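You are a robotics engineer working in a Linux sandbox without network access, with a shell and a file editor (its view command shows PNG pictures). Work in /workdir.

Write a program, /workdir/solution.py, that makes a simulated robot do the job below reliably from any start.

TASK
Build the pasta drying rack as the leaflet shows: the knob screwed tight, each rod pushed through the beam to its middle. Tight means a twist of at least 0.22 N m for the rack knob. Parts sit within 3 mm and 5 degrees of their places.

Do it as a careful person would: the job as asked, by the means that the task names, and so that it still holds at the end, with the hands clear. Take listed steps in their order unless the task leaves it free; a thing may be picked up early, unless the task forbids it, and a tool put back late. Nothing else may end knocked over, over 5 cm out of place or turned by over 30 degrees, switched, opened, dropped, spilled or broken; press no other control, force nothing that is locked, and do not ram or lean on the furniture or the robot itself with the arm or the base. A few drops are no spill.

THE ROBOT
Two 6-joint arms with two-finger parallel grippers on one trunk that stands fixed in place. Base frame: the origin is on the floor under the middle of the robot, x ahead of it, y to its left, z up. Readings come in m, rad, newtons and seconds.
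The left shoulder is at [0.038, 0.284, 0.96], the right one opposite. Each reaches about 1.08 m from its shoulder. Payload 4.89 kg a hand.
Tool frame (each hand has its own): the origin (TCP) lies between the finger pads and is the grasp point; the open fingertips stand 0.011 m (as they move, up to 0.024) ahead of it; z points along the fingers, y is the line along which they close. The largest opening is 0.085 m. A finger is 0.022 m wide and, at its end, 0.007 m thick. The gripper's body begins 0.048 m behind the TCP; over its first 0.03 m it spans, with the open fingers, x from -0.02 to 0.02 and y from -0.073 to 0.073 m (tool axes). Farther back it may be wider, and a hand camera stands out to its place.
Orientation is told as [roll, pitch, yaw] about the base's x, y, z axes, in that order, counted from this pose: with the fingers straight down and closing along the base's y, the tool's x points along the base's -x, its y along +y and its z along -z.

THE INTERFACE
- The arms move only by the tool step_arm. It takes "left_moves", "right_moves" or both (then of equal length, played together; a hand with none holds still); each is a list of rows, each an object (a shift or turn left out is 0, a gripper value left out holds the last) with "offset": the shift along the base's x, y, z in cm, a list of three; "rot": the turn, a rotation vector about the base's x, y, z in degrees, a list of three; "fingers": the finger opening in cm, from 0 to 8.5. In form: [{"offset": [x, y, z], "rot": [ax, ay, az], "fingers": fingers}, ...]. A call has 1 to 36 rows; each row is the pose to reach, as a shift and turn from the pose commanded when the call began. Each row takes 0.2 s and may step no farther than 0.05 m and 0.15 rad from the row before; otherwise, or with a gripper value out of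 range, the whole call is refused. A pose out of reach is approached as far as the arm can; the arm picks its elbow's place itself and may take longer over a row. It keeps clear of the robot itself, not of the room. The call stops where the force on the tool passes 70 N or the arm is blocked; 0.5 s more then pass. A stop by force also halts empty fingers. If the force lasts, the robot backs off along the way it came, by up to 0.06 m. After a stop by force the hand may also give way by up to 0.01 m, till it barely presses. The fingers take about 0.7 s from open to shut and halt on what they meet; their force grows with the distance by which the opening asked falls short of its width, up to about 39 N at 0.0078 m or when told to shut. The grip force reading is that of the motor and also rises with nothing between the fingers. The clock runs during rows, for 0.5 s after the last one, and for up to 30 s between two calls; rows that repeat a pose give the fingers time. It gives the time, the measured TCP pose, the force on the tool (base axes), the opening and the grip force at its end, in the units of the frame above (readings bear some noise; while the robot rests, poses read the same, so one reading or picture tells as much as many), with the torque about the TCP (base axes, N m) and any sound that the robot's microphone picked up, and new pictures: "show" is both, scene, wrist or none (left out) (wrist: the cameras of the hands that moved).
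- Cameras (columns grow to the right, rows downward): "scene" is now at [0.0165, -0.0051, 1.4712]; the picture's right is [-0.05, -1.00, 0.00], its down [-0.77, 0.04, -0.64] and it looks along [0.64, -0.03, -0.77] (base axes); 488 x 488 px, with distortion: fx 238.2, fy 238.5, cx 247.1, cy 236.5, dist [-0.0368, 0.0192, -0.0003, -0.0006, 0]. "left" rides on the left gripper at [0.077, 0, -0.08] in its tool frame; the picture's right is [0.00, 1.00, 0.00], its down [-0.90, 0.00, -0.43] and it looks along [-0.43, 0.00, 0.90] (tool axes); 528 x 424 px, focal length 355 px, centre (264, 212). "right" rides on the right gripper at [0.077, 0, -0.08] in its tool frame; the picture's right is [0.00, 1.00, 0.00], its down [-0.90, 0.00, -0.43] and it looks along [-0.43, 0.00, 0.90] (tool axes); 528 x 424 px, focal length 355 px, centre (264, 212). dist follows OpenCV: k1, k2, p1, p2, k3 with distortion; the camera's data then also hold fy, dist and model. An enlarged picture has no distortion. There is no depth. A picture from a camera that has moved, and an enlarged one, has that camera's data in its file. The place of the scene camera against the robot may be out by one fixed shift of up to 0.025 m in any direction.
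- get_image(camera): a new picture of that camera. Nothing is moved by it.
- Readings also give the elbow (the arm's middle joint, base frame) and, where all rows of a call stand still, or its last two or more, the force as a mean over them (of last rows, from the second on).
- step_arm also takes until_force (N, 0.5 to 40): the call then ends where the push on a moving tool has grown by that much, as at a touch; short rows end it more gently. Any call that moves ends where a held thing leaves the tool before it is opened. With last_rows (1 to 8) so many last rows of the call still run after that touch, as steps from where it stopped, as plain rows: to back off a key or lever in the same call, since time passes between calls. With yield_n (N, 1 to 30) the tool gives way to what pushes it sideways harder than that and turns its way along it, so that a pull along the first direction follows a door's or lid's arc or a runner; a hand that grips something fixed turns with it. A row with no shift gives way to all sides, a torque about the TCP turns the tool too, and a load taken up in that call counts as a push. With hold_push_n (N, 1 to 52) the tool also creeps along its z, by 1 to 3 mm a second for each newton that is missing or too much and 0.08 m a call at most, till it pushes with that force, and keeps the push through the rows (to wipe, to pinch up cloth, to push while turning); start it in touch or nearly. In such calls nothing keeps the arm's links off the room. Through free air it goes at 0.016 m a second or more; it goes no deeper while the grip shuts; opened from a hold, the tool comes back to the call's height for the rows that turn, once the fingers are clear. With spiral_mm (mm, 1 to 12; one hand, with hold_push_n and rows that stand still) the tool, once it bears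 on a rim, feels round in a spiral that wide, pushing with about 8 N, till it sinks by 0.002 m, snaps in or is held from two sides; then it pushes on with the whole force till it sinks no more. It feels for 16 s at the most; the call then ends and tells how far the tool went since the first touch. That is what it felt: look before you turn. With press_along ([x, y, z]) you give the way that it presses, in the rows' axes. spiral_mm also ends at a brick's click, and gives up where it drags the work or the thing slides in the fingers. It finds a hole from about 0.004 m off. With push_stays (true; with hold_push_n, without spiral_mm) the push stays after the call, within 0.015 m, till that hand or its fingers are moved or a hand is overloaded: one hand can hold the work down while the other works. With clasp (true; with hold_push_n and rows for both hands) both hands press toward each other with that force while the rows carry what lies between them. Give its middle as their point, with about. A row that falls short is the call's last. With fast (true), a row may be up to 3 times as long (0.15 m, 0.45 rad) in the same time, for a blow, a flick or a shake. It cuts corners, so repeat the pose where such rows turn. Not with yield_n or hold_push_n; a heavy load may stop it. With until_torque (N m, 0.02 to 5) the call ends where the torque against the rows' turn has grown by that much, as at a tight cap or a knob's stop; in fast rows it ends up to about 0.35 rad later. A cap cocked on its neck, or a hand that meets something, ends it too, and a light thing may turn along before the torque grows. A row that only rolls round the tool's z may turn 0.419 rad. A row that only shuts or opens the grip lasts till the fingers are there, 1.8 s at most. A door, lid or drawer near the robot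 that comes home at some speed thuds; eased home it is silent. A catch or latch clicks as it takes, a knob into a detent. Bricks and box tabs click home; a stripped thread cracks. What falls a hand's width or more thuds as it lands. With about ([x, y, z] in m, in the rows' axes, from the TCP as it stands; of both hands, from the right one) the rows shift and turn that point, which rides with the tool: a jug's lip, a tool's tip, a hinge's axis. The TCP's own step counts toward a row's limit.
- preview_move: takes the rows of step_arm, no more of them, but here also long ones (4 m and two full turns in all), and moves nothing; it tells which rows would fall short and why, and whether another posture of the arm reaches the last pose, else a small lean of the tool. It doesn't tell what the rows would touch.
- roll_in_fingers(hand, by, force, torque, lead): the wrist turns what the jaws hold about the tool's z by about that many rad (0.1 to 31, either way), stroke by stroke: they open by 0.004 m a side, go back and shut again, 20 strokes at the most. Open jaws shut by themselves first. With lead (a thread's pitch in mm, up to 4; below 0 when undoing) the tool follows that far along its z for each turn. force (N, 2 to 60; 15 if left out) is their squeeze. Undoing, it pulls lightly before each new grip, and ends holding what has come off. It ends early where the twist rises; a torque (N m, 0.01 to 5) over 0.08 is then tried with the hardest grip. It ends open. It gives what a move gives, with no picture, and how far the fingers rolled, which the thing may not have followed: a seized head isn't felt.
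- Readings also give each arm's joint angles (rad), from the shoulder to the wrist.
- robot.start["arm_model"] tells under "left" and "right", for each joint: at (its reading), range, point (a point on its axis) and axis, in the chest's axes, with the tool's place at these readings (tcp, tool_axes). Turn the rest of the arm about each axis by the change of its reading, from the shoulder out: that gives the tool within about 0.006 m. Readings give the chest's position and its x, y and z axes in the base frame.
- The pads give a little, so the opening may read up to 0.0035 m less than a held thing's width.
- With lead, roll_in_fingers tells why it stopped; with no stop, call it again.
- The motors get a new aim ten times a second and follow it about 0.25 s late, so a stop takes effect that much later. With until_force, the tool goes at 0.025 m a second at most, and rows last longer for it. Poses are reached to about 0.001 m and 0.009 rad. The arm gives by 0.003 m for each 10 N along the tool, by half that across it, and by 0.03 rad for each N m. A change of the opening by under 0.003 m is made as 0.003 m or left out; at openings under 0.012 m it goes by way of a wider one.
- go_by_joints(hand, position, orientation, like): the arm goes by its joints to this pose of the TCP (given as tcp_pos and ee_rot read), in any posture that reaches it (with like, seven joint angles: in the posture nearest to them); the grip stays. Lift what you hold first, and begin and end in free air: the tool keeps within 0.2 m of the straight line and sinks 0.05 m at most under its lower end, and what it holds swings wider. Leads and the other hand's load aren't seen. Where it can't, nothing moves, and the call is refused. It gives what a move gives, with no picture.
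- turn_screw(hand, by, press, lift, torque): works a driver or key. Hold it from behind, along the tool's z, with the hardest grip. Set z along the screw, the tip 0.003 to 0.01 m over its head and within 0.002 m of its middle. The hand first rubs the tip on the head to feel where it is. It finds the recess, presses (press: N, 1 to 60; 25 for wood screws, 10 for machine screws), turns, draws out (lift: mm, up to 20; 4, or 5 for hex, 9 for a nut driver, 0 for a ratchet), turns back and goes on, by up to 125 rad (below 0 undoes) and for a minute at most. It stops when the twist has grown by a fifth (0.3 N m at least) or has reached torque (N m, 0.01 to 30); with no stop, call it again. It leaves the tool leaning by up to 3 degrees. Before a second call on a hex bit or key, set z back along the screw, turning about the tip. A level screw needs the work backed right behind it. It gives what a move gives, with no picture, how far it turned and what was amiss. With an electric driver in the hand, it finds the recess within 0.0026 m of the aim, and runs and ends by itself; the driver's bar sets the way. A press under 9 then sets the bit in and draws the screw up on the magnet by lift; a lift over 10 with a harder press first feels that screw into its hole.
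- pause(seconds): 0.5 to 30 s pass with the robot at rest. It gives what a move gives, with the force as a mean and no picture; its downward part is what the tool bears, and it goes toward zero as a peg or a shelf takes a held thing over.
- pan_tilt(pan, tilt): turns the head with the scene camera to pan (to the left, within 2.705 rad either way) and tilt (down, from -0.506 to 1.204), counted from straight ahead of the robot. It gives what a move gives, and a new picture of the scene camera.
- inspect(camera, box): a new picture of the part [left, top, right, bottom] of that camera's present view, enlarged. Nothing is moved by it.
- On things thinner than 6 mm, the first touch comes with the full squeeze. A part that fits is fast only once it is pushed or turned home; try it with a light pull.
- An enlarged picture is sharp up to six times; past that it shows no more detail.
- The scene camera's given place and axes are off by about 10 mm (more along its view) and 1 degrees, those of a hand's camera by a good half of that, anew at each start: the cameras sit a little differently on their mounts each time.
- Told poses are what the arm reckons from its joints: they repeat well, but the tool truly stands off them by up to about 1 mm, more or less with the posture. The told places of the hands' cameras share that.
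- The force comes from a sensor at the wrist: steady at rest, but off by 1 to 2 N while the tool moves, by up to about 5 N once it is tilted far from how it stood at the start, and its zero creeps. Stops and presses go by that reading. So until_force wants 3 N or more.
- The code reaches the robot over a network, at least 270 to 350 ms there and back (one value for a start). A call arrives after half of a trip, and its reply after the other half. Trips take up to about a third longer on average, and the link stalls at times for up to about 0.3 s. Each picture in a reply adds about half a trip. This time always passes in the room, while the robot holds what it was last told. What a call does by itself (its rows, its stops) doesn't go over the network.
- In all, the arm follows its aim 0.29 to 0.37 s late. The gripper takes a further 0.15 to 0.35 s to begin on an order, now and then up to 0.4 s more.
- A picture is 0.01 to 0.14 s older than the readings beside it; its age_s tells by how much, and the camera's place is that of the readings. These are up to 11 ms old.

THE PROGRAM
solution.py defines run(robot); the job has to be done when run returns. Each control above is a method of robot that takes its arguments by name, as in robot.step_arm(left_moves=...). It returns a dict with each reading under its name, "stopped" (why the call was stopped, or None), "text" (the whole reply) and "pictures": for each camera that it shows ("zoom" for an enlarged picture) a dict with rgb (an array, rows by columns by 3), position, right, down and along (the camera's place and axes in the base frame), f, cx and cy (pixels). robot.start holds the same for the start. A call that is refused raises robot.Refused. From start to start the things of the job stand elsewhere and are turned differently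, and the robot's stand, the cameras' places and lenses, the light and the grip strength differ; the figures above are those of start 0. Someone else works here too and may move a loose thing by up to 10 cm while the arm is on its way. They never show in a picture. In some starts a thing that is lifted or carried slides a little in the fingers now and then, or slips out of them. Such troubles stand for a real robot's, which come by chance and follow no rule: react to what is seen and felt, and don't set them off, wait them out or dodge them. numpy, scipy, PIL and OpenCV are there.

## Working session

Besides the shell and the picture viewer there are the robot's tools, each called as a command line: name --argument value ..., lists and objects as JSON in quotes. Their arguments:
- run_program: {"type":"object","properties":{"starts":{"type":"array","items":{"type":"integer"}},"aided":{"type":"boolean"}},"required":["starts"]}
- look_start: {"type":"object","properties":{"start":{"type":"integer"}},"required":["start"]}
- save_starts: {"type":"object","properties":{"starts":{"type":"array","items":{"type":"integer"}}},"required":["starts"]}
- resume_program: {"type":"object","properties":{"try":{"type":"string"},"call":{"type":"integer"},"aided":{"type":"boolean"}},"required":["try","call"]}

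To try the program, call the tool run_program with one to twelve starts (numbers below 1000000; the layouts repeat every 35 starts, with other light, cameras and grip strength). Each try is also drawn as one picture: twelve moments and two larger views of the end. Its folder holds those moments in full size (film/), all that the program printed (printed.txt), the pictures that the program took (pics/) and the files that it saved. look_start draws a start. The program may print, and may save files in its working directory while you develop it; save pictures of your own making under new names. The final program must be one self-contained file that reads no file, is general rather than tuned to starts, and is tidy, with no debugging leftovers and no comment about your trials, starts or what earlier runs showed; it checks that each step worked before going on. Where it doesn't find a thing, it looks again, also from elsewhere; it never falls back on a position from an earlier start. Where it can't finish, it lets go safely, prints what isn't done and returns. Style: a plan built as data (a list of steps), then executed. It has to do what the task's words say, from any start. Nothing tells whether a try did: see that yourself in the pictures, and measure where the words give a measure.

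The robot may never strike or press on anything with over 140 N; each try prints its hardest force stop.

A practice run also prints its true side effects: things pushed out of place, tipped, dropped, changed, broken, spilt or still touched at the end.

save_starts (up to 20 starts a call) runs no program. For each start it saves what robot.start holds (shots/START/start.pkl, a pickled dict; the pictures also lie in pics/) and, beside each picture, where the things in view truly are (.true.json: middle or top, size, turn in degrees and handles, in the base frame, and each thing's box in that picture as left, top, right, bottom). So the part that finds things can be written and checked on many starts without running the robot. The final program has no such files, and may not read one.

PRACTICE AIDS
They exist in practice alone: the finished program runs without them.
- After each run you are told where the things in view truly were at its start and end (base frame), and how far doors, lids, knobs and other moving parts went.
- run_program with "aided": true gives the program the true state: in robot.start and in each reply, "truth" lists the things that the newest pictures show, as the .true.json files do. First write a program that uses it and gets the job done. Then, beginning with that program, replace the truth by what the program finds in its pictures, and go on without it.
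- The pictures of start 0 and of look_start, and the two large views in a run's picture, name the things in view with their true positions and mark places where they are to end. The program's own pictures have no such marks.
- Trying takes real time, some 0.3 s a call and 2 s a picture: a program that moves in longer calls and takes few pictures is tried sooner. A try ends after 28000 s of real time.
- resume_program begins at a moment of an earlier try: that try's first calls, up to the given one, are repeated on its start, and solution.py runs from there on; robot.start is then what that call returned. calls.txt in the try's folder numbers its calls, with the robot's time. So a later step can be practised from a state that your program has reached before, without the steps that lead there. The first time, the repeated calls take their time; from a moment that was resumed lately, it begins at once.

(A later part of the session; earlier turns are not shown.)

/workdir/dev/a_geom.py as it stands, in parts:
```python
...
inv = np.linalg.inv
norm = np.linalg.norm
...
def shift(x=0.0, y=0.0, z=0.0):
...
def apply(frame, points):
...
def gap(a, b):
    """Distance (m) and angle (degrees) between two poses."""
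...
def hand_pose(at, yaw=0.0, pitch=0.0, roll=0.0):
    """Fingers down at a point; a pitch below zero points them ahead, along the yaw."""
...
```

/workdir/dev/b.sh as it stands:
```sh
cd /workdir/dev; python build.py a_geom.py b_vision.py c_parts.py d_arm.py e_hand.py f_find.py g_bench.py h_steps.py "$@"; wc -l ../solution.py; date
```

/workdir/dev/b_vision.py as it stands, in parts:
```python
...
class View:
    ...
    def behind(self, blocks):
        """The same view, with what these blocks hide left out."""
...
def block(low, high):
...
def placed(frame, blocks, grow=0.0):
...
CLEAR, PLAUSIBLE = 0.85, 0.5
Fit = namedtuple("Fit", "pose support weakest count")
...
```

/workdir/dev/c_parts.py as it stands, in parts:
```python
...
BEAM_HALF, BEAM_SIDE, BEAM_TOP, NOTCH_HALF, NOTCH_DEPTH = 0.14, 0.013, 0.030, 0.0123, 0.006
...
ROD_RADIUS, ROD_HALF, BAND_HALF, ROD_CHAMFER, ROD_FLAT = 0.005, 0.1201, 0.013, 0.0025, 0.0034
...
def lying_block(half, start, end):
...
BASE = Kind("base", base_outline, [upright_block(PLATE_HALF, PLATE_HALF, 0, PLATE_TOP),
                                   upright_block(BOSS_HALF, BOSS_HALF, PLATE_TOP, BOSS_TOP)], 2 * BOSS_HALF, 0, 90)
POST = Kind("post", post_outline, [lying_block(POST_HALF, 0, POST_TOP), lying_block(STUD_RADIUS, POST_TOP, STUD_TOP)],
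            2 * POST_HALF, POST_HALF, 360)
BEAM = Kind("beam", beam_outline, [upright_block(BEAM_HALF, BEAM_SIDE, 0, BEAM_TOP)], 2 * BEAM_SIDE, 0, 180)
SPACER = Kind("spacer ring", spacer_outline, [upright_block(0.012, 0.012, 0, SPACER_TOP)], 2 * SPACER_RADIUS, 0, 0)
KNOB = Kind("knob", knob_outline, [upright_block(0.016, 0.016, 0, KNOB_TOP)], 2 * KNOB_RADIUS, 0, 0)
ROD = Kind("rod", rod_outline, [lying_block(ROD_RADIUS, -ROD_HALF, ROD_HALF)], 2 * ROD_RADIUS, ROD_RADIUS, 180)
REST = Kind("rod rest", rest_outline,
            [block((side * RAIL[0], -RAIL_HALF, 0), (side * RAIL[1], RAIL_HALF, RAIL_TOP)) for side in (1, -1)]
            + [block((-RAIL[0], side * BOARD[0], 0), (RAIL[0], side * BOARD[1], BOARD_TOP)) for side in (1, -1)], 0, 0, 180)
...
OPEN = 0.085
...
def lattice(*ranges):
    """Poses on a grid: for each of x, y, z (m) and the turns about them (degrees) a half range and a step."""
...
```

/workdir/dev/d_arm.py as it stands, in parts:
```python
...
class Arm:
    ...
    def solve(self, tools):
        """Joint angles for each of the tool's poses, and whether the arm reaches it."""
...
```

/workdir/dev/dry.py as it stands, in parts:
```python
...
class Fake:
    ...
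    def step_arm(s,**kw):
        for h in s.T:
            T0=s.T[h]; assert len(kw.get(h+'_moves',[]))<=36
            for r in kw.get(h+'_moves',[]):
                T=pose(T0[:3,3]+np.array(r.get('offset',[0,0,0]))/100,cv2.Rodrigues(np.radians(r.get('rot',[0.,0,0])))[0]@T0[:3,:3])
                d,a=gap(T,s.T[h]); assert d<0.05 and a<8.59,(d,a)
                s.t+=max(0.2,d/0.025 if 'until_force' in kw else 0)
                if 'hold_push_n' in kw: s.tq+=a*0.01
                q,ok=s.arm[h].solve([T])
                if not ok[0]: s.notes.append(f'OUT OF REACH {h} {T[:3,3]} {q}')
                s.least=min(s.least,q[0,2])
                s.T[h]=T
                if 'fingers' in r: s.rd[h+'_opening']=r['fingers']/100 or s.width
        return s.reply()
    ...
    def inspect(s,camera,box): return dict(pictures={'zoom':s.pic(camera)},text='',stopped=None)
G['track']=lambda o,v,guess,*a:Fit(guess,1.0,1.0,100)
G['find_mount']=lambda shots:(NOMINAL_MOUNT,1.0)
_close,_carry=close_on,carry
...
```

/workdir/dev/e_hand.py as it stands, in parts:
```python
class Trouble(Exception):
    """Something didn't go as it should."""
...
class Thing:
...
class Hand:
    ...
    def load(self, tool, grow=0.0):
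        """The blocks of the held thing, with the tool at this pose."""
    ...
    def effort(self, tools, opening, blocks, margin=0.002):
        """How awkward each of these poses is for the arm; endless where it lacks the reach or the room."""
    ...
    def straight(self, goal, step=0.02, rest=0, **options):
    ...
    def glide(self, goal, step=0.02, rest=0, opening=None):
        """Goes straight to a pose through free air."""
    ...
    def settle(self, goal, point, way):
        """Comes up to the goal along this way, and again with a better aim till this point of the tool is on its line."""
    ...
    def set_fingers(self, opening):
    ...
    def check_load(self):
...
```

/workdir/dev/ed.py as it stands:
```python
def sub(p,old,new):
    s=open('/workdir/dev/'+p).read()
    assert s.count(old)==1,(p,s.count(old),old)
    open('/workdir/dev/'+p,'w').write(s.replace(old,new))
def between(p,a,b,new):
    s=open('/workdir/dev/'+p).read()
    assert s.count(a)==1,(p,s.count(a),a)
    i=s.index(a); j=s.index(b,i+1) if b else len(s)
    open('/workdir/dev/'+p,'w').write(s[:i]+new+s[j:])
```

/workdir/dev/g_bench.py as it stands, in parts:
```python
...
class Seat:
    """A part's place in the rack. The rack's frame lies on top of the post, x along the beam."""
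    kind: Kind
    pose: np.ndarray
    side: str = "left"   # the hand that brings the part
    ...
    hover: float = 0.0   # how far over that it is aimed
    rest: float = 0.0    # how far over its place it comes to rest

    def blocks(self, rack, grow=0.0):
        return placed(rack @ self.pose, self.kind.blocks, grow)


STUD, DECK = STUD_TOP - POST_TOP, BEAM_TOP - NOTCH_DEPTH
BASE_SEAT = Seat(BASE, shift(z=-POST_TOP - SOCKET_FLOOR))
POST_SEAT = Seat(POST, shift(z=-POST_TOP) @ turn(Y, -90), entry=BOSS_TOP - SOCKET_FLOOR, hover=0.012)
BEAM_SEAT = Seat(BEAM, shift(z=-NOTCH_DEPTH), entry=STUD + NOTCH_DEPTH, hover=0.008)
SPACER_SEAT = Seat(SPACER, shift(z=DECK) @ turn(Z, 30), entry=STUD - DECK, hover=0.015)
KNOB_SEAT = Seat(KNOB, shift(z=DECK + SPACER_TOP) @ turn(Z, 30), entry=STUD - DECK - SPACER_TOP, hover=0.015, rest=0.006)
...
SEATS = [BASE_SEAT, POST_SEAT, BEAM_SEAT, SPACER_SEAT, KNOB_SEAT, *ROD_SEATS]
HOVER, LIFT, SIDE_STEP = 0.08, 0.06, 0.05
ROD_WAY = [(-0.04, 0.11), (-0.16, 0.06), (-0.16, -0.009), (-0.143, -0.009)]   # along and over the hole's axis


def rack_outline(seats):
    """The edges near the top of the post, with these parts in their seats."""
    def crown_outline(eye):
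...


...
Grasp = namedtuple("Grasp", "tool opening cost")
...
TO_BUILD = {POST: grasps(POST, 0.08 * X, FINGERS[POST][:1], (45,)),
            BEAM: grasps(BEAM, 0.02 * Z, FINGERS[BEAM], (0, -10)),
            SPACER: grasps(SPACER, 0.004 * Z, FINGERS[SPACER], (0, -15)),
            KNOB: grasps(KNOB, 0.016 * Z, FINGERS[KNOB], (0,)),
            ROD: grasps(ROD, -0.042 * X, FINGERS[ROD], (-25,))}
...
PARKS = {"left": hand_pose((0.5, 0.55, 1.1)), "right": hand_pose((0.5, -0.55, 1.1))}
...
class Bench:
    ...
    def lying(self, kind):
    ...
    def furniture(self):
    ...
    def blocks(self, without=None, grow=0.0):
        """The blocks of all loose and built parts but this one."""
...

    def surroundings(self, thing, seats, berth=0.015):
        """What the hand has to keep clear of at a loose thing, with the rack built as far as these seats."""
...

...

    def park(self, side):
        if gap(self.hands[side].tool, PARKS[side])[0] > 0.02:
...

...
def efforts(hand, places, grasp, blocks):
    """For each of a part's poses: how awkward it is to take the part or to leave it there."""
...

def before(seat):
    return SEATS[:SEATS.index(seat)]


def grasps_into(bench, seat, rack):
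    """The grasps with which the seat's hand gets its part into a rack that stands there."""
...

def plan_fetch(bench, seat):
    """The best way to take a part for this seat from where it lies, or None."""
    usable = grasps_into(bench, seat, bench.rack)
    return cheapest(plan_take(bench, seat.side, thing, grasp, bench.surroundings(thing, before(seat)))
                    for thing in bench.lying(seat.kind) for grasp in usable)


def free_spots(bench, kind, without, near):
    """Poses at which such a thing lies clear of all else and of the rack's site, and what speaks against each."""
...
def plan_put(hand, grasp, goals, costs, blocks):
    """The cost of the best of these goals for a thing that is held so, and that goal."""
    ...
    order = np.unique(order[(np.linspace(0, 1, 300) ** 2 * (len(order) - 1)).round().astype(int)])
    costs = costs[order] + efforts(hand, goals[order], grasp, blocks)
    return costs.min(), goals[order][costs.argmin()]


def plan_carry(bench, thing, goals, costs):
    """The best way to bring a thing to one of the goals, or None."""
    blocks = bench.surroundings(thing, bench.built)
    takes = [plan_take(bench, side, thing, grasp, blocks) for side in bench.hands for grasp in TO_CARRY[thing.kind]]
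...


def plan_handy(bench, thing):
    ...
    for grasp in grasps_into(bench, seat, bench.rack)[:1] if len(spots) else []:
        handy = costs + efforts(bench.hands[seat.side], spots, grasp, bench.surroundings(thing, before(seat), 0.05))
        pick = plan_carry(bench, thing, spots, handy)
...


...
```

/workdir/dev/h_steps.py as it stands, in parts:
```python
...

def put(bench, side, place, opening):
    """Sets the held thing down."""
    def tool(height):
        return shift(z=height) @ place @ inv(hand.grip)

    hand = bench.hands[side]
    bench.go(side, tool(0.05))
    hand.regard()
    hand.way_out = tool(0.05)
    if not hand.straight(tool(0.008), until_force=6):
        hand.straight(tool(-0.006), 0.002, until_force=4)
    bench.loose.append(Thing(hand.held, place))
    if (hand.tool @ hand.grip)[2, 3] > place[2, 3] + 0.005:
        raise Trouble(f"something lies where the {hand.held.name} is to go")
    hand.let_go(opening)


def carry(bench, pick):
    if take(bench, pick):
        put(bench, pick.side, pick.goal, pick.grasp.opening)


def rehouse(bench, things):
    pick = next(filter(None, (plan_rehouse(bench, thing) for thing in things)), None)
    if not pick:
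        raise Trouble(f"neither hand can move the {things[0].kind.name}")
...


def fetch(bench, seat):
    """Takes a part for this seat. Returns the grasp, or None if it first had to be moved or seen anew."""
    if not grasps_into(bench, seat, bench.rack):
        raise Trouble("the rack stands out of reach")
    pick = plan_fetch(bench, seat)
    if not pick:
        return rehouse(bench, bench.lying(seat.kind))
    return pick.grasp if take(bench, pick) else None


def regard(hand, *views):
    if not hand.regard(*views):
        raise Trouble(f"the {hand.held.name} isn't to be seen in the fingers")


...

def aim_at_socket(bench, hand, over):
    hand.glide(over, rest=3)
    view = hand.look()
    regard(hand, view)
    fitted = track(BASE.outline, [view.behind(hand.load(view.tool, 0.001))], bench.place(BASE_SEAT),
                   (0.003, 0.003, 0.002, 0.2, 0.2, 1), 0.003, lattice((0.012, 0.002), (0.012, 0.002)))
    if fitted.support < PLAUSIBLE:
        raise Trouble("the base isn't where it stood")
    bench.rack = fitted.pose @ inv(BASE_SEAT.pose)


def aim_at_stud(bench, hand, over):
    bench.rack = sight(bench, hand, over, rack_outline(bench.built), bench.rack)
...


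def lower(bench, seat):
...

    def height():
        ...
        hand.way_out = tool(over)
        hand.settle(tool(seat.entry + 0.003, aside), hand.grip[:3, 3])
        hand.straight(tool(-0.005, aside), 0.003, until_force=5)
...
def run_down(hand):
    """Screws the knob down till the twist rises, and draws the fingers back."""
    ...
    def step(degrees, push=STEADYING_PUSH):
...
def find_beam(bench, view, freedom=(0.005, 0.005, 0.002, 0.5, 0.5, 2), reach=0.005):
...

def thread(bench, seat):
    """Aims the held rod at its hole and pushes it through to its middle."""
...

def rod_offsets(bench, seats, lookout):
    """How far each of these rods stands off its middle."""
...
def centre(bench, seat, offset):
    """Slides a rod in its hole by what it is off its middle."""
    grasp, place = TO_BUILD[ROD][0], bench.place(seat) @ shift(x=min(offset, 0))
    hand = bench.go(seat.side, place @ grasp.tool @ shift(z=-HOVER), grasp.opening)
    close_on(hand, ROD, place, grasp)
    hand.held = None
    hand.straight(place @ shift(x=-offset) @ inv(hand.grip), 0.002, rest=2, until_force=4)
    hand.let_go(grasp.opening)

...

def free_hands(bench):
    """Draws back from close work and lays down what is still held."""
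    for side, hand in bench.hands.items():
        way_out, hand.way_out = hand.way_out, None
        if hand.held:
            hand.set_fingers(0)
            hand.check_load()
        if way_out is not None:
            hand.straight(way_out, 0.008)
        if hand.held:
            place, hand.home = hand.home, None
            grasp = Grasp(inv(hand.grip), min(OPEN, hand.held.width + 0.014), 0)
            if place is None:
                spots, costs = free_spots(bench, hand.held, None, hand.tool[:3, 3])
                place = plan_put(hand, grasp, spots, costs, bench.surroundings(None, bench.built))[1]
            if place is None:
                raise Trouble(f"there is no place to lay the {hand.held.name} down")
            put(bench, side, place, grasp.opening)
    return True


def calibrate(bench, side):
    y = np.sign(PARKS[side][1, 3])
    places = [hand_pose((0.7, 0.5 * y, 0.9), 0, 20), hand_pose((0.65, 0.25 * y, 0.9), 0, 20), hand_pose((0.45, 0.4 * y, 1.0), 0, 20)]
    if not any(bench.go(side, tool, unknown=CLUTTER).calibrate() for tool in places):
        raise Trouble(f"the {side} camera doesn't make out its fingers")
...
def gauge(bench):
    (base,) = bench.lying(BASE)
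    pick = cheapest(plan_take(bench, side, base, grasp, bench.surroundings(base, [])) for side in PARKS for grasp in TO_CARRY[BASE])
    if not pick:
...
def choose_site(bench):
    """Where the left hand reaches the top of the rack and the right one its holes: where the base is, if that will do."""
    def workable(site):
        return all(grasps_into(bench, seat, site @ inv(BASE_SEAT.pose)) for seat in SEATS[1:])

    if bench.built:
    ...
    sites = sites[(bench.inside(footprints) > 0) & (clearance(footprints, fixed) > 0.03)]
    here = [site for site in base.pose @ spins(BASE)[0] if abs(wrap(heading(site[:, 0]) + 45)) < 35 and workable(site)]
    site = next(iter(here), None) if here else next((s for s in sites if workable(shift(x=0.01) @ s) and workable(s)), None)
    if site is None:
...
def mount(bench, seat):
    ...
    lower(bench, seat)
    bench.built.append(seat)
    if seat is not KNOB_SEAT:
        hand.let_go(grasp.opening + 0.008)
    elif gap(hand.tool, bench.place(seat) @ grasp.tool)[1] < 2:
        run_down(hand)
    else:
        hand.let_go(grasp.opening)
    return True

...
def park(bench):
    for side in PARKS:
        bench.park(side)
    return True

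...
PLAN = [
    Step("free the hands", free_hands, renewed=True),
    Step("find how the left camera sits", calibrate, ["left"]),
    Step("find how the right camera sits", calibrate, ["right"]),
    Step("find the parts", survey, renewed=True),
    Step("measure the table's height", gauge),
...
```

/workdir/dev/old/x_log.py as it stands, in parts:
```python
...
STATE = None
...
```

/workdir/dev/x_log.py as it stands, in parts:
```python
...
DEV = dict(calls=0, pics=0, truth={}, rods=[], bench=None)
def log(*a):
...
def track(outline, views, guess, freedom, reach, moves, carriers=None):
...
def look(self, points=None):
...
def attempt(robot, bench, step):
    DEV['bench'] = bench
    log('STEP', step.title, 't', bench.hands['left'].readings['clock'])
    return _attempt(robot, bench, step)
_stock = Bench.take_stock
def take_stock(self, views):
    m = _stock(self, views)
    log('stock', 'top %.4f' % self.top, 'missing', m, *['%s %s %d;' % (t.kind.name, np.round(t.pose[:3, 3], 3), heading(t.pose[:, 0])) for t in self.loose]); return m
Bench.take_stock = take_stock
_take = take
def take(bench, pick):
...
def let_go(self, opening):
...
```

```bash
cd /workdir/dev && export OMP_NUM_THREADS=1 OPENBLAS_NUM_THREADS=1 && python - <<'EOF'
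from ed import *
sub('g_bench.py',"""ROD_WAY = [""","""STEADY_HOLD = hand_pose((0, 0, -0.1), 0, -80)   # of the left hand on the post, under the beam
ROD_WAY = [""")
between('g_bench.py',"    def surroundings(self","    def park(self",'''    def surroundings(self, thing):
        """What a hand has to keep clear of at a loose thing."""
        return self.furniture() + self.blocks(thing)

    def steadying_arm(self, rack):
        left = self.hands["left"]
        return left.blocks(left.arm.solve([rack @ STEADY_HOLD])[0][0])

    def surroundings_at(self, seat, thing, berth=0.015):
        """The same by the time that this seat's turn has come."""
        gone = {other.kind for other in before(seat) if other not in self.built} - {ROD}
        others = [b for other in self.loose if other is not thing and other.kind not in gone for b in other.blocks()]
        rack = [b for other in before(seat) for b in other.blocks(self.rack, berth * (other is not BASE_SEAT))]
        return self.furniture() + others + rack + (self.steadying_arm(self.rack) if seat.kind is ROD else [])

    def go(self, side, tool, opening=None, unknown=0.0):
        """Brings a hand to a pose, with the other one out of the way; over unknown things of this height on the table."""
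        (other,) = PARKS.keys() - {side}
        if not self.hands[other].steadying:
            self.park(other)
        self.travel(side, tool, opening, unknown)
        return self.hands[side]

    def travel(self, side, tool, opening=None, unknown=0.0):
        hand, (other,) = self.hands[side], [hand for hand in self.hands.values() if hand.side != side]
        if hand.steadying:
            hand.let_go(0.06)
        cover = [block((0.5, -1.2, 0.6), (1.5, 1.2, self.top + unknown))]
        hand.travel(tool, self.furniture() + cover + self.blocks() + other.blocks(other.angles), opening)

''')
sub('g_bench.py','''def before(seat):
    return SEATS[:SEATS.index(seat)]


''','')
sub('g_bench.py','''def rack_outline(seats):''','''def before(seat):
    return SEATS[:SEATS.index(seat)]


def rack_outline(seats):''')
sub('g_bench.py',"bench.surroundings(thing, before(seat)))\n","bench.surroundings_at(seat, thing))\n")
sub('g_bench.py',"blocks = bench.surroundings(thing, bench.built)","blocks = bench.surroundings(thing) + [b for seat in bench.built[1:] for b in seat.blocks(bench.rack, 0.015)]")
sub('g_bench.py',"bench.surroundings(thing, before(seat), 0.05))","bench.surroundings_at(seat, thing, 0.05))")
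sub('g_bench.py',"""    costs = costs[order] + efforts(hand, goals[order], grasp, blocks)
    return costs.min(), goals[order][costs.argmin()]
""","""    costs = costs[order] + efforts(hand, goals[order], grasp, blocks)
    return costs.min(), goals[order][costs.argmin()] if np.isfinite(costs.min()) else None
""")
sub('g_bench.py','''def plan_fetch(bench, seat):''','''def workable(bench, rack):
    """Do the hands reach all that there is to do on a rack that stands there?"""
    holds = np.array([rack @ STEADY_HOLD @ shift(z=-back) for back in (0, HOVER)])
    return (np.isfinite(bench.hands["left"].effort(holds, OPEN, bench.furniture())).all()
            and all(grasps_into(bench, seat, rack) for seat in SEATS[1:]))


def plan_fetch(bench, seat):''')

between('h_steps.py',"def put(","def rehouse",'''def put(bench, side, place, opening):
    """Sets the held thing down."""
    def tool(height):
        return shift(z=height) @ place @ inv(hand.grip)

    hand = bench.hands[side]
    bench.go(side, tool(0.05))
    hand.regard()
    hand.way_out = tool(0.05)
    if not hand.straight(tool(0.012), until_force=6):
        hand.straight(tool(-0.01), 0.002, until_force=4)
    bench.loose.append(Thing(hand.held, place))
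    if (hand.tool @ hand.grip)[2, 3] > place[2, 3] + 0.012:
        raise Trouble(f"something lies where the {hand.held.name} is to go")
    hand.let_go(opening)


def carry(bench, pick):
    for side in PARKS.keys() - {pick.side}:
        bench.park(side)
    if take(bench, pick):
        put(bench, pick.side, pick.goal, pick.grasp.opening)


''')
between('h_steps.py',"def fetch(","def regard",'''def fetch(bench, seat):
    """Takes a part for this seat. Returns the grasp, or None if it first had to be moved or seen anew."""
    if not grasps_into(bench, seat, bench.rack):
        raise Trouble("the rack stands out of reach")
    pick = plan_fetch(bench, seat)
    if not pick:
        return rehouse(bench, bench.lying(seat.kind))
    if seat.kind is ROD:
        steady_rack(bench)
    return pick.grasp if take(bench, pick) else None


''')
between('h_steps.py',"def aim_at_socket","def aim_at_stud",'''def aim_at_socket(bench, hand, over):
    hand.glide(over, rest=3)
    views = [hand.look(), hand.look(placed(bench.place(POST_SEAT), [lying_block(0.015, 0.03, 0.06)]))]
    regard(hand, *views)
    fitted = track(BASE.outline, [view.behind(hand.load(view.tool, 0.001)) for view in views], bench.place(BASE_SEAT),
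                   (0.003, 0.003, 0.002, 0.2, 0.2, 1), 0.003, lattice((0.012, 0.002), (0.012, 0.002)))
    if fitted.support < PLAUSIBLE:
        raise Trouble("the base isn't where it stood")
    bench.rack = fitted.pose @ inv(BASE_SEAT.pose)


''')
sub('h_steps.py',"hand.settle(tool(seat.entry + 0.003, aside), hand.grip[:3, 3])","hand.settle(tool(seat.entry + 0.003, aside), hand.grip[:3, 3], -Z)")
sub('h_steps.py',"""            hand.regard()
        if height() < seat.rest + 0.002:
""","""            hand.regard(hand.look().behind(POST_SEAT.blocks(bench.rack, 0.002)[1:]))
        if height() < seat.rest + seat.drop:
""")
sub('g_bench.py',"""    rest: float = 0.0    # how far over its place it comes to rest
""","""    rest: float = 0.0    # how far over its place it comes to rest
    drop: float = 0.002  # from how far over that it may be let go
""")
sub('g_bench.py',"entry=STUD - DECK, hover=0.015)","entry=STUD - DECK, hover=0.015, drop=0.012)")
between('h_steps.py',"def thread(","def rod_offsets",'''def steady_rack(bench):
    """The left hand takes hold of the post, so that the rack doesn't give way to the rods."""
    if bench.hands["left"].steadying:
        return
    find_beam(bench, bench.go("left", bench.rack @ hand_pose((0, 0, 0.15)), OPEN).look())
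    hold = bench.rack @ STEADY_HOLD
    hand = bench.go("left", hold @ shift(z=-HOVER), 0.06)
    hand.way_out = hand.target
    if hand.straight(hold, 0.005, rest=2, until_force=3):
        raise Trouble("the fingers met something on their way to the post")
    hand.steadying = True
    hand.set_fingers(0)
    if abs(hand.opening - POST.width) > 0.003:
        raise Trouble("the fingers missed the post")


def thread(bench, seat):
    """Aims the held rod at its hole and pushes it through to its middle."""
    def tool(along, up=0.0):
        return bench.place(seat) @ shift(along, 0, up) @ inv(hand.grip)

    hand, touch = bench.hands[seat.side], -ROD_HALF - BEAM_SIDE
    for _ in range(4):
        bench.go(seat.side, tool(*ROD_WAY[0]))
        above = hand.look()
        regard(hand, above)
        find_beam(bench, above.behind(hand.load(above.tool, 0.001)))
        hand.glide(tool(*ROD_WAY[1]))
        hand.way_out = tool(ROD_WAY[2][0])
        hand.glide(tool(*ROD_WAY[2]))
        hand.glide(tool(*ROD_WAY[3]), rest=2)
        near = hand.look(placed(bench.place(seat), [block((-0.04, -0.015, -0.015), (0, 0.015, 0.015))]))
        if hand.regard(above, near):
            find_beam(bench, near.behind(hand.load(near.tool, 0.0005)), (0.002, 0, 0.002, 0, 0, 0), 0.002)
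            hand.settle(tool(touch - 0.004), apply(hand.grip, ROD_HALF * X), bench.place(seat)[:3, 0])
            if not hand.straight(tool(touch + 0.012), 0.003, until_force=5):
                hand.straight(tool(0), 0.005, rest=2, until_force=10)
                if gap(hand.tool, tool(0))[0] < 0.008:
                    return
        hand.glide(hand.way_out, 0.008)
    raise Trouble("the rod doesn't go into its hole")


''')
sub('h_steps.py','''    grasp, place = TO_BUILD[ROD][0], bench.place(seat) @ shift(x=min(offset, 0))
''','''    steady_rack(bench)
    grasp, place = TO_BUILD[ROD][0], bench.place(seat) @ shift(x=min(offset, 0))
''')
sub('h_steps.py',"0.002, rest=2, until_force=4)\n    hand.let_go(grasp.opening)","0.002, rest=2, until_force=10)\n    hand.let_go(grasp.opening)")
between('h_steps.py',"def free_hands","def calibrate",'''def free_hands(bench):
    """Draws back from close work and lays down what is still held."""
    for side in ("right", "left"):
        hand = bench.hands[side]
        if hand.steadying:
            hand.let_go(0.06)
        way_out, hand.way_out = hand.way_out, None
        if hand.held:
            hand.set_fingers(0)
            hand.check_load()
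        if way_out is not None:
            hand.straight(way_out, 0.008)
        if hand.held:
            place, hand.home = hand.home, None
            opening = min(OPEN, hand.held.width + 0.014)
            if place is None:
                spots, costs = free_spots(bench, hand.held, None, hand.tool[:3, 3])
                place = plan_put(hand, Grasp(shift(z=0.012) @ inv(hand.grip), opening, 0), spots, costs, bench.surroundings(None))[1]
            if place is None:
                raise Trouble(f"there is no place to lay the {hand.held.name} down")
            put(bench, side, place, opening)
    return True


''')
sub('h_steps.py',"bench.surroundings(base, [])","bench.surroundings(base)")
sub('h_steps.py','''    def workable(site):
        return all(grasps_into(bench, seat, site @ inv(BASE_SEAT.pose)) for seat in SEATS[1:])
''','''    def good(site):
        return workable(bench, site @ inv(BASE_SEAT.pose))
''')
sub('h_steps.py',"< 35 and workable(site)]","< 35 and good(site)]")
sub('h_steps.py',"if workable(shift(x=0.01) @ s) and workable(s))","if good(shift(x=0.01) @ s) and good(s))")
sub('h_steps.py',"""    bench.built.append(seat)
    if seat is not KNOB_SEAT:
        hand.let_go(grasp.opening + 0.008)
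    elif gap(hand.tool, bench.place(seat) @ grasp.tool)[1] < 2:
        run_down(hand)
    else:
        hand.let_go(grasp.opening)
""","""    bench.built.append(seat)
    if seat is KNOB_SEAT and norm(hand.grip[:2, 3]) < 0.001 and norm(hand.grip[:2, 2]) < 0.03:
        run_down(hand)
    else:
        hand.let_go(grasp.opening + 0.008)
""")
sub('h_steps.py','''    for side in PARKS:
        bench.park(side)
    return True''','''    for side in ("right", "left"):
        bench.park(side)
    return True''')

# dev harness: checkpoints
sub('x_log.py','''    log('STEP', step.title, 't', bench.hands['left'].readings['clock'])
''','''    log('STEP', step.title, 't', bench.hands['left'].readings['clock'])
    KN = lambda k: k and k.name
    pickle.dump(dict(step=step.title, top=bench.top, edges=bench.edges, back=bench.back, rack=bench.rack, built=[SEATS.index(s) for s in bench.built],
                     loose=[(t.kind.name, t.pose) for t in bench.loose], readings={k: v for k, v in bench.hands['left'].readings.items() if k not in ('pictures', 'truth')},
                     hands={s: dict(lens=h.lens and {k: (v.shape if k == 'rgb' else v) for k, v in h.lens.items()}, mount=h.mount, offset=h.offset, aim=h.aim, held=KN(h.held),
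                                    grip=h.grip, home=h.home, way_out=h.way_out, steadying=h.steadying) for s, h in bench.hands.items()}), open(f"ck{DEV['calls']:03d}.pkl", 'wb'))
''')
open('x_log.py','a').write('''_Bench = Bench
def restore(robot):
    import zlib, base64
    st = pickle.loads(zlib.decompress(base64.b64decode(STATE)))
    K = {k.name: k for k in (BASE, REST, BEAM, POST, ROD, KNOB, SPACER)}
    class R: start = {**st['readings'], **robot.start}
    b = _Bench(R)
    b.top, b.edges, b.back, b.rack = (st[k] for k in ('top', 'edges', 'back', 'rack'))
    b.built, b.loose = [SEATS[k] for k in st['built']], [Thing(K[n], p) for n, p in st['loose']]
    for s, h in b.hands.items():
        h.__dict__.update(st['hands'][s], robot=robot)
        h.held = K.get(h.held)
        if h.lens: h.lens['rgb'] = np.zeros(h.lens['rgb'], np.uint8)
    DEV['bench'] = b
    return b, [s.title for s in PLAN].index(st['step'])
_run = run
def run(robot):
    global Bench, list
    if 'STATE' in globals():
        b, k = restore(robot)
        if 'experiment' in globals() and experiment(robot, b) is False: return
        Bench = lambda robot: b
        _list = list
        list = lambda x: _list(x)[k:] if x is PLAN else _list(x)
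    _run(robot)
''')
sub('dry.py',"G['track']=lambda o,v,guess,*a:Fit(guess,1.0,1.0,100)","G['track']=lambda o,v,guess,*a:Fit(guess,1.0,1.0,100)\nG['hand_dummy']=0")
sub('dry.py',"s.rd[h+'_opening']=r['fingers']/100 or s.width","s.rd[h+'_opening']=r['fingers']/100 or (0.024 if h=='left' and T[2,2]>-0.3 else s.width)")
EOF
(python dry.py 0 1 2 3 4 5 6 7 8 9 > /tmp/d1.txt 2>&1 &) ; python dry.py 10 11 12 13 14 15 16 17 18 19 > /tmp/d2.txt 2>&1; sleep 20; cat /tmp/d1.txt /tmp/d2.txt | cut -c1-260
```

```text
0 t754 pics69 cpu6 elbow0.50 site (0.76 0.06 -45) beam:l0>(0.83 0.30 0) post:l0>(0.97 0.39 165) knob:l0>(0.92 0.21 0) base:l0>(0.76 0.06 -45) r25 r25 r25 r25 r25 r27
1 t802 pics71 cpu7 elbow0.26 site (0.81 0.10 -55) beam:l0>(0.86 0.33 0) post:l0>(0.71 -0.30 89) knob:l0>(0.86 0.42 0) spac:l0>(0.77 0.42 0) base:r14>(0.81 0.10 35) r25 r25 r25 r25 r25 r25
2 t815 pics69 cpu7 elbow0.30 site (0.82 0.15 -45) beam:l0>(0.89 0.33 -29) post:l0>(0.99 0.36 150) knob:l0>(0.74 -0.12 0) base:r27>(0.82 0.15 45) r25 r25 r25 r25 r25 r25
3 t780 pics67 cpu8 elbow0.51 site (0.76 0.06 -45) post:l0>(0.97 0.13 135) knob:l0>(0.71 0.30 0) base:r0>(0.76 0.06 45) r25 r25 r25 r25 r25 r27
4 t805 pics71 cpu8 elbow0.51 site (0.76 0.06 -45) beam:l0>(0.83 0.33 0) post:l0>(0.71 0.42 0) spac:l0>(0.86 0.27 -29) base:r0>(0.76 0.06 45) post:l0>(0.97 0.07 135) r25 r25 r25 r25 r25 r25
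5 t772 pics67 cpu8 elbow0.51 site (0.76 0.06 -45) post:l0>(0.74 0.29 59) knob:l0>(0.71 0.42 0) base:r14>(0.76 0.06 45) r25 r25 r25 r25 r25 r25
6 t768 pics67 cpu7 elbow0.51 site (0.76 0.06 -45) beam:l0>(0.83 0.42 0) post:l0>(0.97 0.07 135) base:r0>(0.76 0.06 45) r25 r25 r25 r25 r27 r38
7 t794 pics69 cpu9 elbow0.25 site (0.81 0.10 -55) post:l14>(0.92 0.21 89) knob:l0>(0.77 0.36 0) spac:l0>(0.83 0.45 0) base:r14>(0.81 0.10 35) r25 r25 r25 r25 r25 r25
8 t806 pics69 cpu9 elbow0.49 site (0.76 0.06 -45) beam:l0>(0.83 0.27 0) post:l0>(0.96 0.36 150) base:r0>(0.76 0.06 45) spac:l27>(0.92 0.18 0) r25 r25 r25 r25 r25 r25
9 t728 pics67 cpu8 elbow0.51 site (0.76 0.06 -45) beam:l0>(0.83 0.24 -15) post:l0>(0.74 0.52 -59) base:l0>(0.76 0.06 -45) r25 r25 r25 r25 r25 r25
10 t775 pics69 cpu8 elbow0.24 site (0.81 0.10 -55) beam:l0>(0.86 0.33 0) post:l0>(1.00 0.48 165) tight base:r14>(0.81 0.10 35) spac:l27>(0.89 0.42 0) r25 r25 r25 r25 r25 r25
11 t718 pics67 cpu6 elbow0.39 site (0.76 0.06 -45) post:l0>(0.83 0.56 -75) base:l0>(0.76 0.06 -45) spac:l27>(0.95 0.45 0) r25 r25 r25 r25 r25 r27
12 t763 pics67 cpu8 elbow0.51 site (0.76 0.06 -45) beam:l0>(0.83 0.42 15) post:l0>(0.69 0.19 45) base:r14>(0.76 0.06 45) r25 r25 r25 r25 r25 r27
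13 t770 pics67 cpu7 elbow0.36 site (0.76 0.06 -45) post:l0>(0.71 0.29 59) base:r0>(0.76 0.06 45) knob:l0>(0.83 0.30 0) r25 r25 r25 r25 r25 r25
14 t737 pics67 cpu8 elbow0.50 site (0.76 0.06 -45) post:l0>(1.00 0.16 135) knob:l0>(0.92 0.39 0) base:l14>(0.76 0.06 -45) r25 r25 r25 r25 r25 r25
15 t743 pics65 cpu7 elbow0.41 site (0.76 0.06 -45) post:l0>(0.68 0.29 59) base:r0>(0.76 0.06 45) r25 r25 r25 r25 r25 r27
16 t769 pics69 cpu9 elbow0.30 site (0.82 0.15 -45) beam:l0>(0.89 0.42 29) post:l0>(0.86 0.64 -119) knob:r0>(0.74 -0.12 0) base:l0>(0.82 0.15 -45) r25 r25 r25 r25 r25 r38
17 t738 pics67 cpu8 elbow0.50 site (0.76 0.06 -45) beam:l0>(0.83 0.27 0) post:l0>(0.99 0.39 150) base:l14>(0.76 0.06 -45) r25 r25 r25 r25 r25 r25
18 t816 pics71 cpu7 elbow0.26 site (0.81 0.10 -55) beam:l14>(0.86 0.36 0) post:r0>(0.71 -0.30 89) tight spac:l0>(0.77 0.42 0) base:r14>(0.81 0.10 35) knob:l14>(0.95 0.27 0) r25 r25 r25 r25 r25 r25
19 t783 pics67 cpu8 elbow0.51 site (0.76 0.06 -45) beam:l0>(0.86 0.39 0) post:l0>(0.95 0.07 105) base:r0>(0.76 0.06 45) r25 r25 r25 r25 r25 r25
```

```bash
cd /workdir && sh dev/b.sh x_log.py
```

```text
1858 ../solution.py
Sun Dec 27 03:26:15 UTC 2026
```

run_program --starts '[1,7,2,3]' --aided true

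```text
start 1: the program ran to its end; ended at 1560 s after 576 calls; force stops 0; side effects: pr rod2 on the floor; picture: runs/019_start1/film.png
truly, at the start (base frame, m): pasta rack base middle [0.904, -0.128, 0.758], turned 7.0 degrees; rack post middle [0.878, 0.055, 0.752], turned -88.0 degrees; rack beam middle [0.844, 0.122, 0.755], turned -5.0 degrees; spacer ring middle [0.763, 0.228, 0.744], turned -43.0 degrees; drying rod middle [0.808, -0.446, 0.757], turned 23.0 degrees; drying rod middle [0.845, -0.431, 0.757], turned 23.0 degrees; drying rod middle [0.882, -0.415, 0.757], turned 23.0 degrees; drying rod middle [0.919, -0.4, 0.757], turned 23.0 degrees; drying rod middle [0.956, -0.384, 0.757], turned 23.0 degrees; drying rod middle [0.993, -0.368, 0.757], turned 23.0 degrees; rack knob middle [0.862, 0.244, 0.753], turned -83.0 degrees; rod rest middle [0.901, -0.407, 0.748], turned -67.0 degrees
truly, at the end (base frame, m): pasta rack base middle [0.805, 0.106, 0.758], turned 34.0 degrees; rack post middle [0.806, 0.106, 0.884], turned -146.0 degrees; rack beam middle [0.805, 0.105, 0.99], turned -56.0 degrees; spacer ring middle [0.805, 0.106, 1.009], turned -84.0 degrees; drying rod middle [0.827, 0.072, 0.991], turned 123.0 degrees; drying rod middle [0.404, -0.097, 0.005], turned -67.0 degrees; drying rod middle [0.871, 0.005, 0.991], turned 123.0 degrees; drying rod middle [0.784, 0.139, 0.991], turned -56.0 degrees; drying rod middle [0.851, 0.039, 0.991], turned 124.0 degrees; drying rod middle [0.763, 0.173, 0.992], turned 123.0 degrees; rack knob middle [0.806, 0.106, 1.027], turned -146.0 degrees
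[126] lay the beam on the post: the beam isn't where it lay
[254] push the second inner rod to its middle: the rod isn't to be seen in the fingers
[256] free the hands: the rod slipped out of the fingers
[374] push the second outer rod to its middle: the fingers missed the rod
[405] push the second outer rod to its middle: the fingers missed the rod
[432] push the second outer rod to its middle: the fingers missed the rod
[457] push the second outer rod to its middle: the fingers missed the rod
[478] push the second outer rod to its middle: neither hand can move the rod
[498] push the second outer rod to its middle: the rod isn't where it lay
[518] push the second outer rod to its middle: neither hand can move the rod
[544] push the second outer rod to its middle: the fingers missed the rod
[569] push the second outer rod to its middle: the fingers missed the rod
[576] Not done: push the second outer rod to its middle; check all rods; take the hands away

start 7: the program ran to its end; ended at 944 s after 343 calls; force stops 0; side effects: none; picture: runs/019_start7/film.png
truly, at the start (base frame, m): pasta rack base middle [0.857, -0.112, 0.758], turned 65.0 degrees; rack post middle [0.967, 0.046, 0.752], turned -90.0 degrees; rack beam middle [1.027, 0.238, 0.755], turned 80.0 degrees; spacer ring middle [0.842, 0.264, 0.744], turned -118.0 degrees; drying rod middle [0.723, -0.416, 0.757], turned -1.0 degrees; drying rod middle [0.763, -0.416, 0.757], turned -1.0 degrees; drying rod middle [0.803, -0.417, 0.757], turned -1.0 degrees; drying rod middle [0.843, -0.417, 0.757], turned -1.0 degrees; drying rod middle [0.883, -0.418, 0.757], turned -1.0 degrees; drying rod middle [0.923, -0.418, 0.757], turned -1.0 degrees; rack knob middle [0.744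, 0.151, 0.753], turned -148.0 degrees; rod rest middle [0.824, -0.417, 0.748], turned -91.0 degrees
truly, at the end (base frame, m): pasta rack base middle [0.805, 0.107, 0.758], turned 125.0 degrees; rack post middle [0.806, 0.107, 0.884], turned -146.0 degrees; rack beam middle [0.806, 0.107, 0.99], turned -57.0 degrees; drying rod middle [0.873, 0.008, 0.991], turned 123.0 degrees; drying rod middle [0.762, 0.174, 0.991], turned 124.0 degrees; drying rod middle [0.851, 0.041, 0.991], turned 124.0 degrees; drying rod middle [0.783, 0.14, 0.991], turned 123.0 degrees; drying rod middle [0.828, 0.074, 0.991], turned 124.0 degrees; drying rod middle [0.74, 0.208, 0.991], turned 123.0 degrees; rack knob middle [0.805, 0.107, 1.027], turned -173.0 degrees
[108] lay the beam on the post: the fingers met something on their way to the beam
[343] The rack is built.

start 2: the program ran to its end; ended at 988 s after 361 calls; force stops 0; side effects: none; picture: runs/019_start2/film.png
truly, at the start (base frame, m): pasta rack base middle [0.983, -0.13, 0.758], turned -90.0 degrees; rack post middle [0.894, 0.067, 0.752], turned -92.0 degrees; rack beam middle [0.858, 0.117, 0.755], turned -2.0 degrees; spacer ring middle [0.8, -0.125, 0.744], turned 141.0 degrees; drying rod middle [0.741, -0.384, 0.757], turned -6.0 degrees; drying rod middle [0.781, -0.389, 0.757], turned -6.0 degrees; drying rod middle [0.82, -0.393, 0.757], turned -6.0 degrees; drying rod middle [0.86, -0.397, 0.757], turned -6.0 degrees; drying rod middle [0.9, -0.402, 0.757], turned -6.0 degrees; drying rod middle [0.94, -0.406, 0.757], turned -6.0 degrees; rack knob middle [0.805, 0.179, 0.753], turned -167.0 degrees; rod rest middle [0.841, -0.395, 0.748], turned -96.0 degrees
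truly, at the end (base frame, m): pasta rack base middle [0.823, 0.152, 0.758], turned -46.0 degrees; rack post middle [0.823, 0.152, 0.884], turned -137.0 degrees; rack beam middle [0.823, 0.153, 0.99], turned -47.0 degrees; drying rod middle [0.771, 0.213, 0.991], turned 133.0 degrees; drying rod middle [0.878, 0.095, 0.991], turned 133.0 degrees; drying rod middle [0.796, 0.183, 0.991], turned 133.0 degrees; drying rod middle [0.85, 0.123, 0.991], turned 133.0 degrees; drying rod middle [0.906, 0.066, 0.991], turned -47.0 degrees; drying rod middle [0.743, 0.242, 0.991], turned -47.0 degrees; rack knob middle [0.823, 0.152, 1.027], turned -156.0 degrees
[361] The rack is built.

start 3: the program ran to its end; ended at 919 s after 339 calls; force stops 0; side effects: none; picture: runs/019_start3/film.png
truly, at the start (base frame, m): pasta rack base middle [0.821, -0.024, 0.758], turned 85.0 degrees; rack post middle [0.912, 0.132, 0.752], turned -79.0 degrees; rack beam middle [0.791, 0.391, 0.755], turned -5.0 degrees; spacer ring middle [0.905, 0.303, 0.744], turned -42.0 degrees; drying rod middle [0.751, -0.354, 0.757], turned 0.0 degrees; drying rod middle [0.791, -0.354, 0.757], turned 0.0 degrees; drying rod middle [0.831, -0.355, 0.757], turned 0.0 degrees; drying rod middle [0.871, -0.355, 0.757], turned 0.0 degrees; drying rod middle [0.911, -0.355, 0.757], turned 0.0 degrees; drying rod middle [0.951, -0.355, 0.757], turned 0.0 degrees; rack knob middle [0.794, 0.214, 0.753], turned -133.0 degrees; rod rest middle [0.851, -0.355, 0.748], turned -90.0 degrees
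truly, at the end (base frame, m): pasta rack base middle [0.759, 0.06, 0.758], turned 134.0 degrees; rack post middle [0.759, 0.06, 0.884], turned -137.0 degrees; rack beam middle [0.759, 0.06, 0.99], turned -48.0 degrees; spacer ring middle [0.759, 0.06, 1.009], turned -59.0 degrees; drying rod middle [0.705, 0.12, 0.991], turned 132.0 degrees; drying rod middle [0.812, 0.0, 0.991], turned 132.0 degrees; drying rod middle [0.732, 0.089, 0.991], turned 132.0 degrees; drying rod middle [0.785, 0.03, 0.991], turned 131.0 degrees; drying rod middle [0.839, -0.029, 0.991], turned -48.0 degrees; drying rod middle [0.678, 0.15, 0.991], turned -48.0 degrees; rack knob middle [0.759, 0.06, 1.027], turned -160.0 degrees
[339] The rack is built.
```

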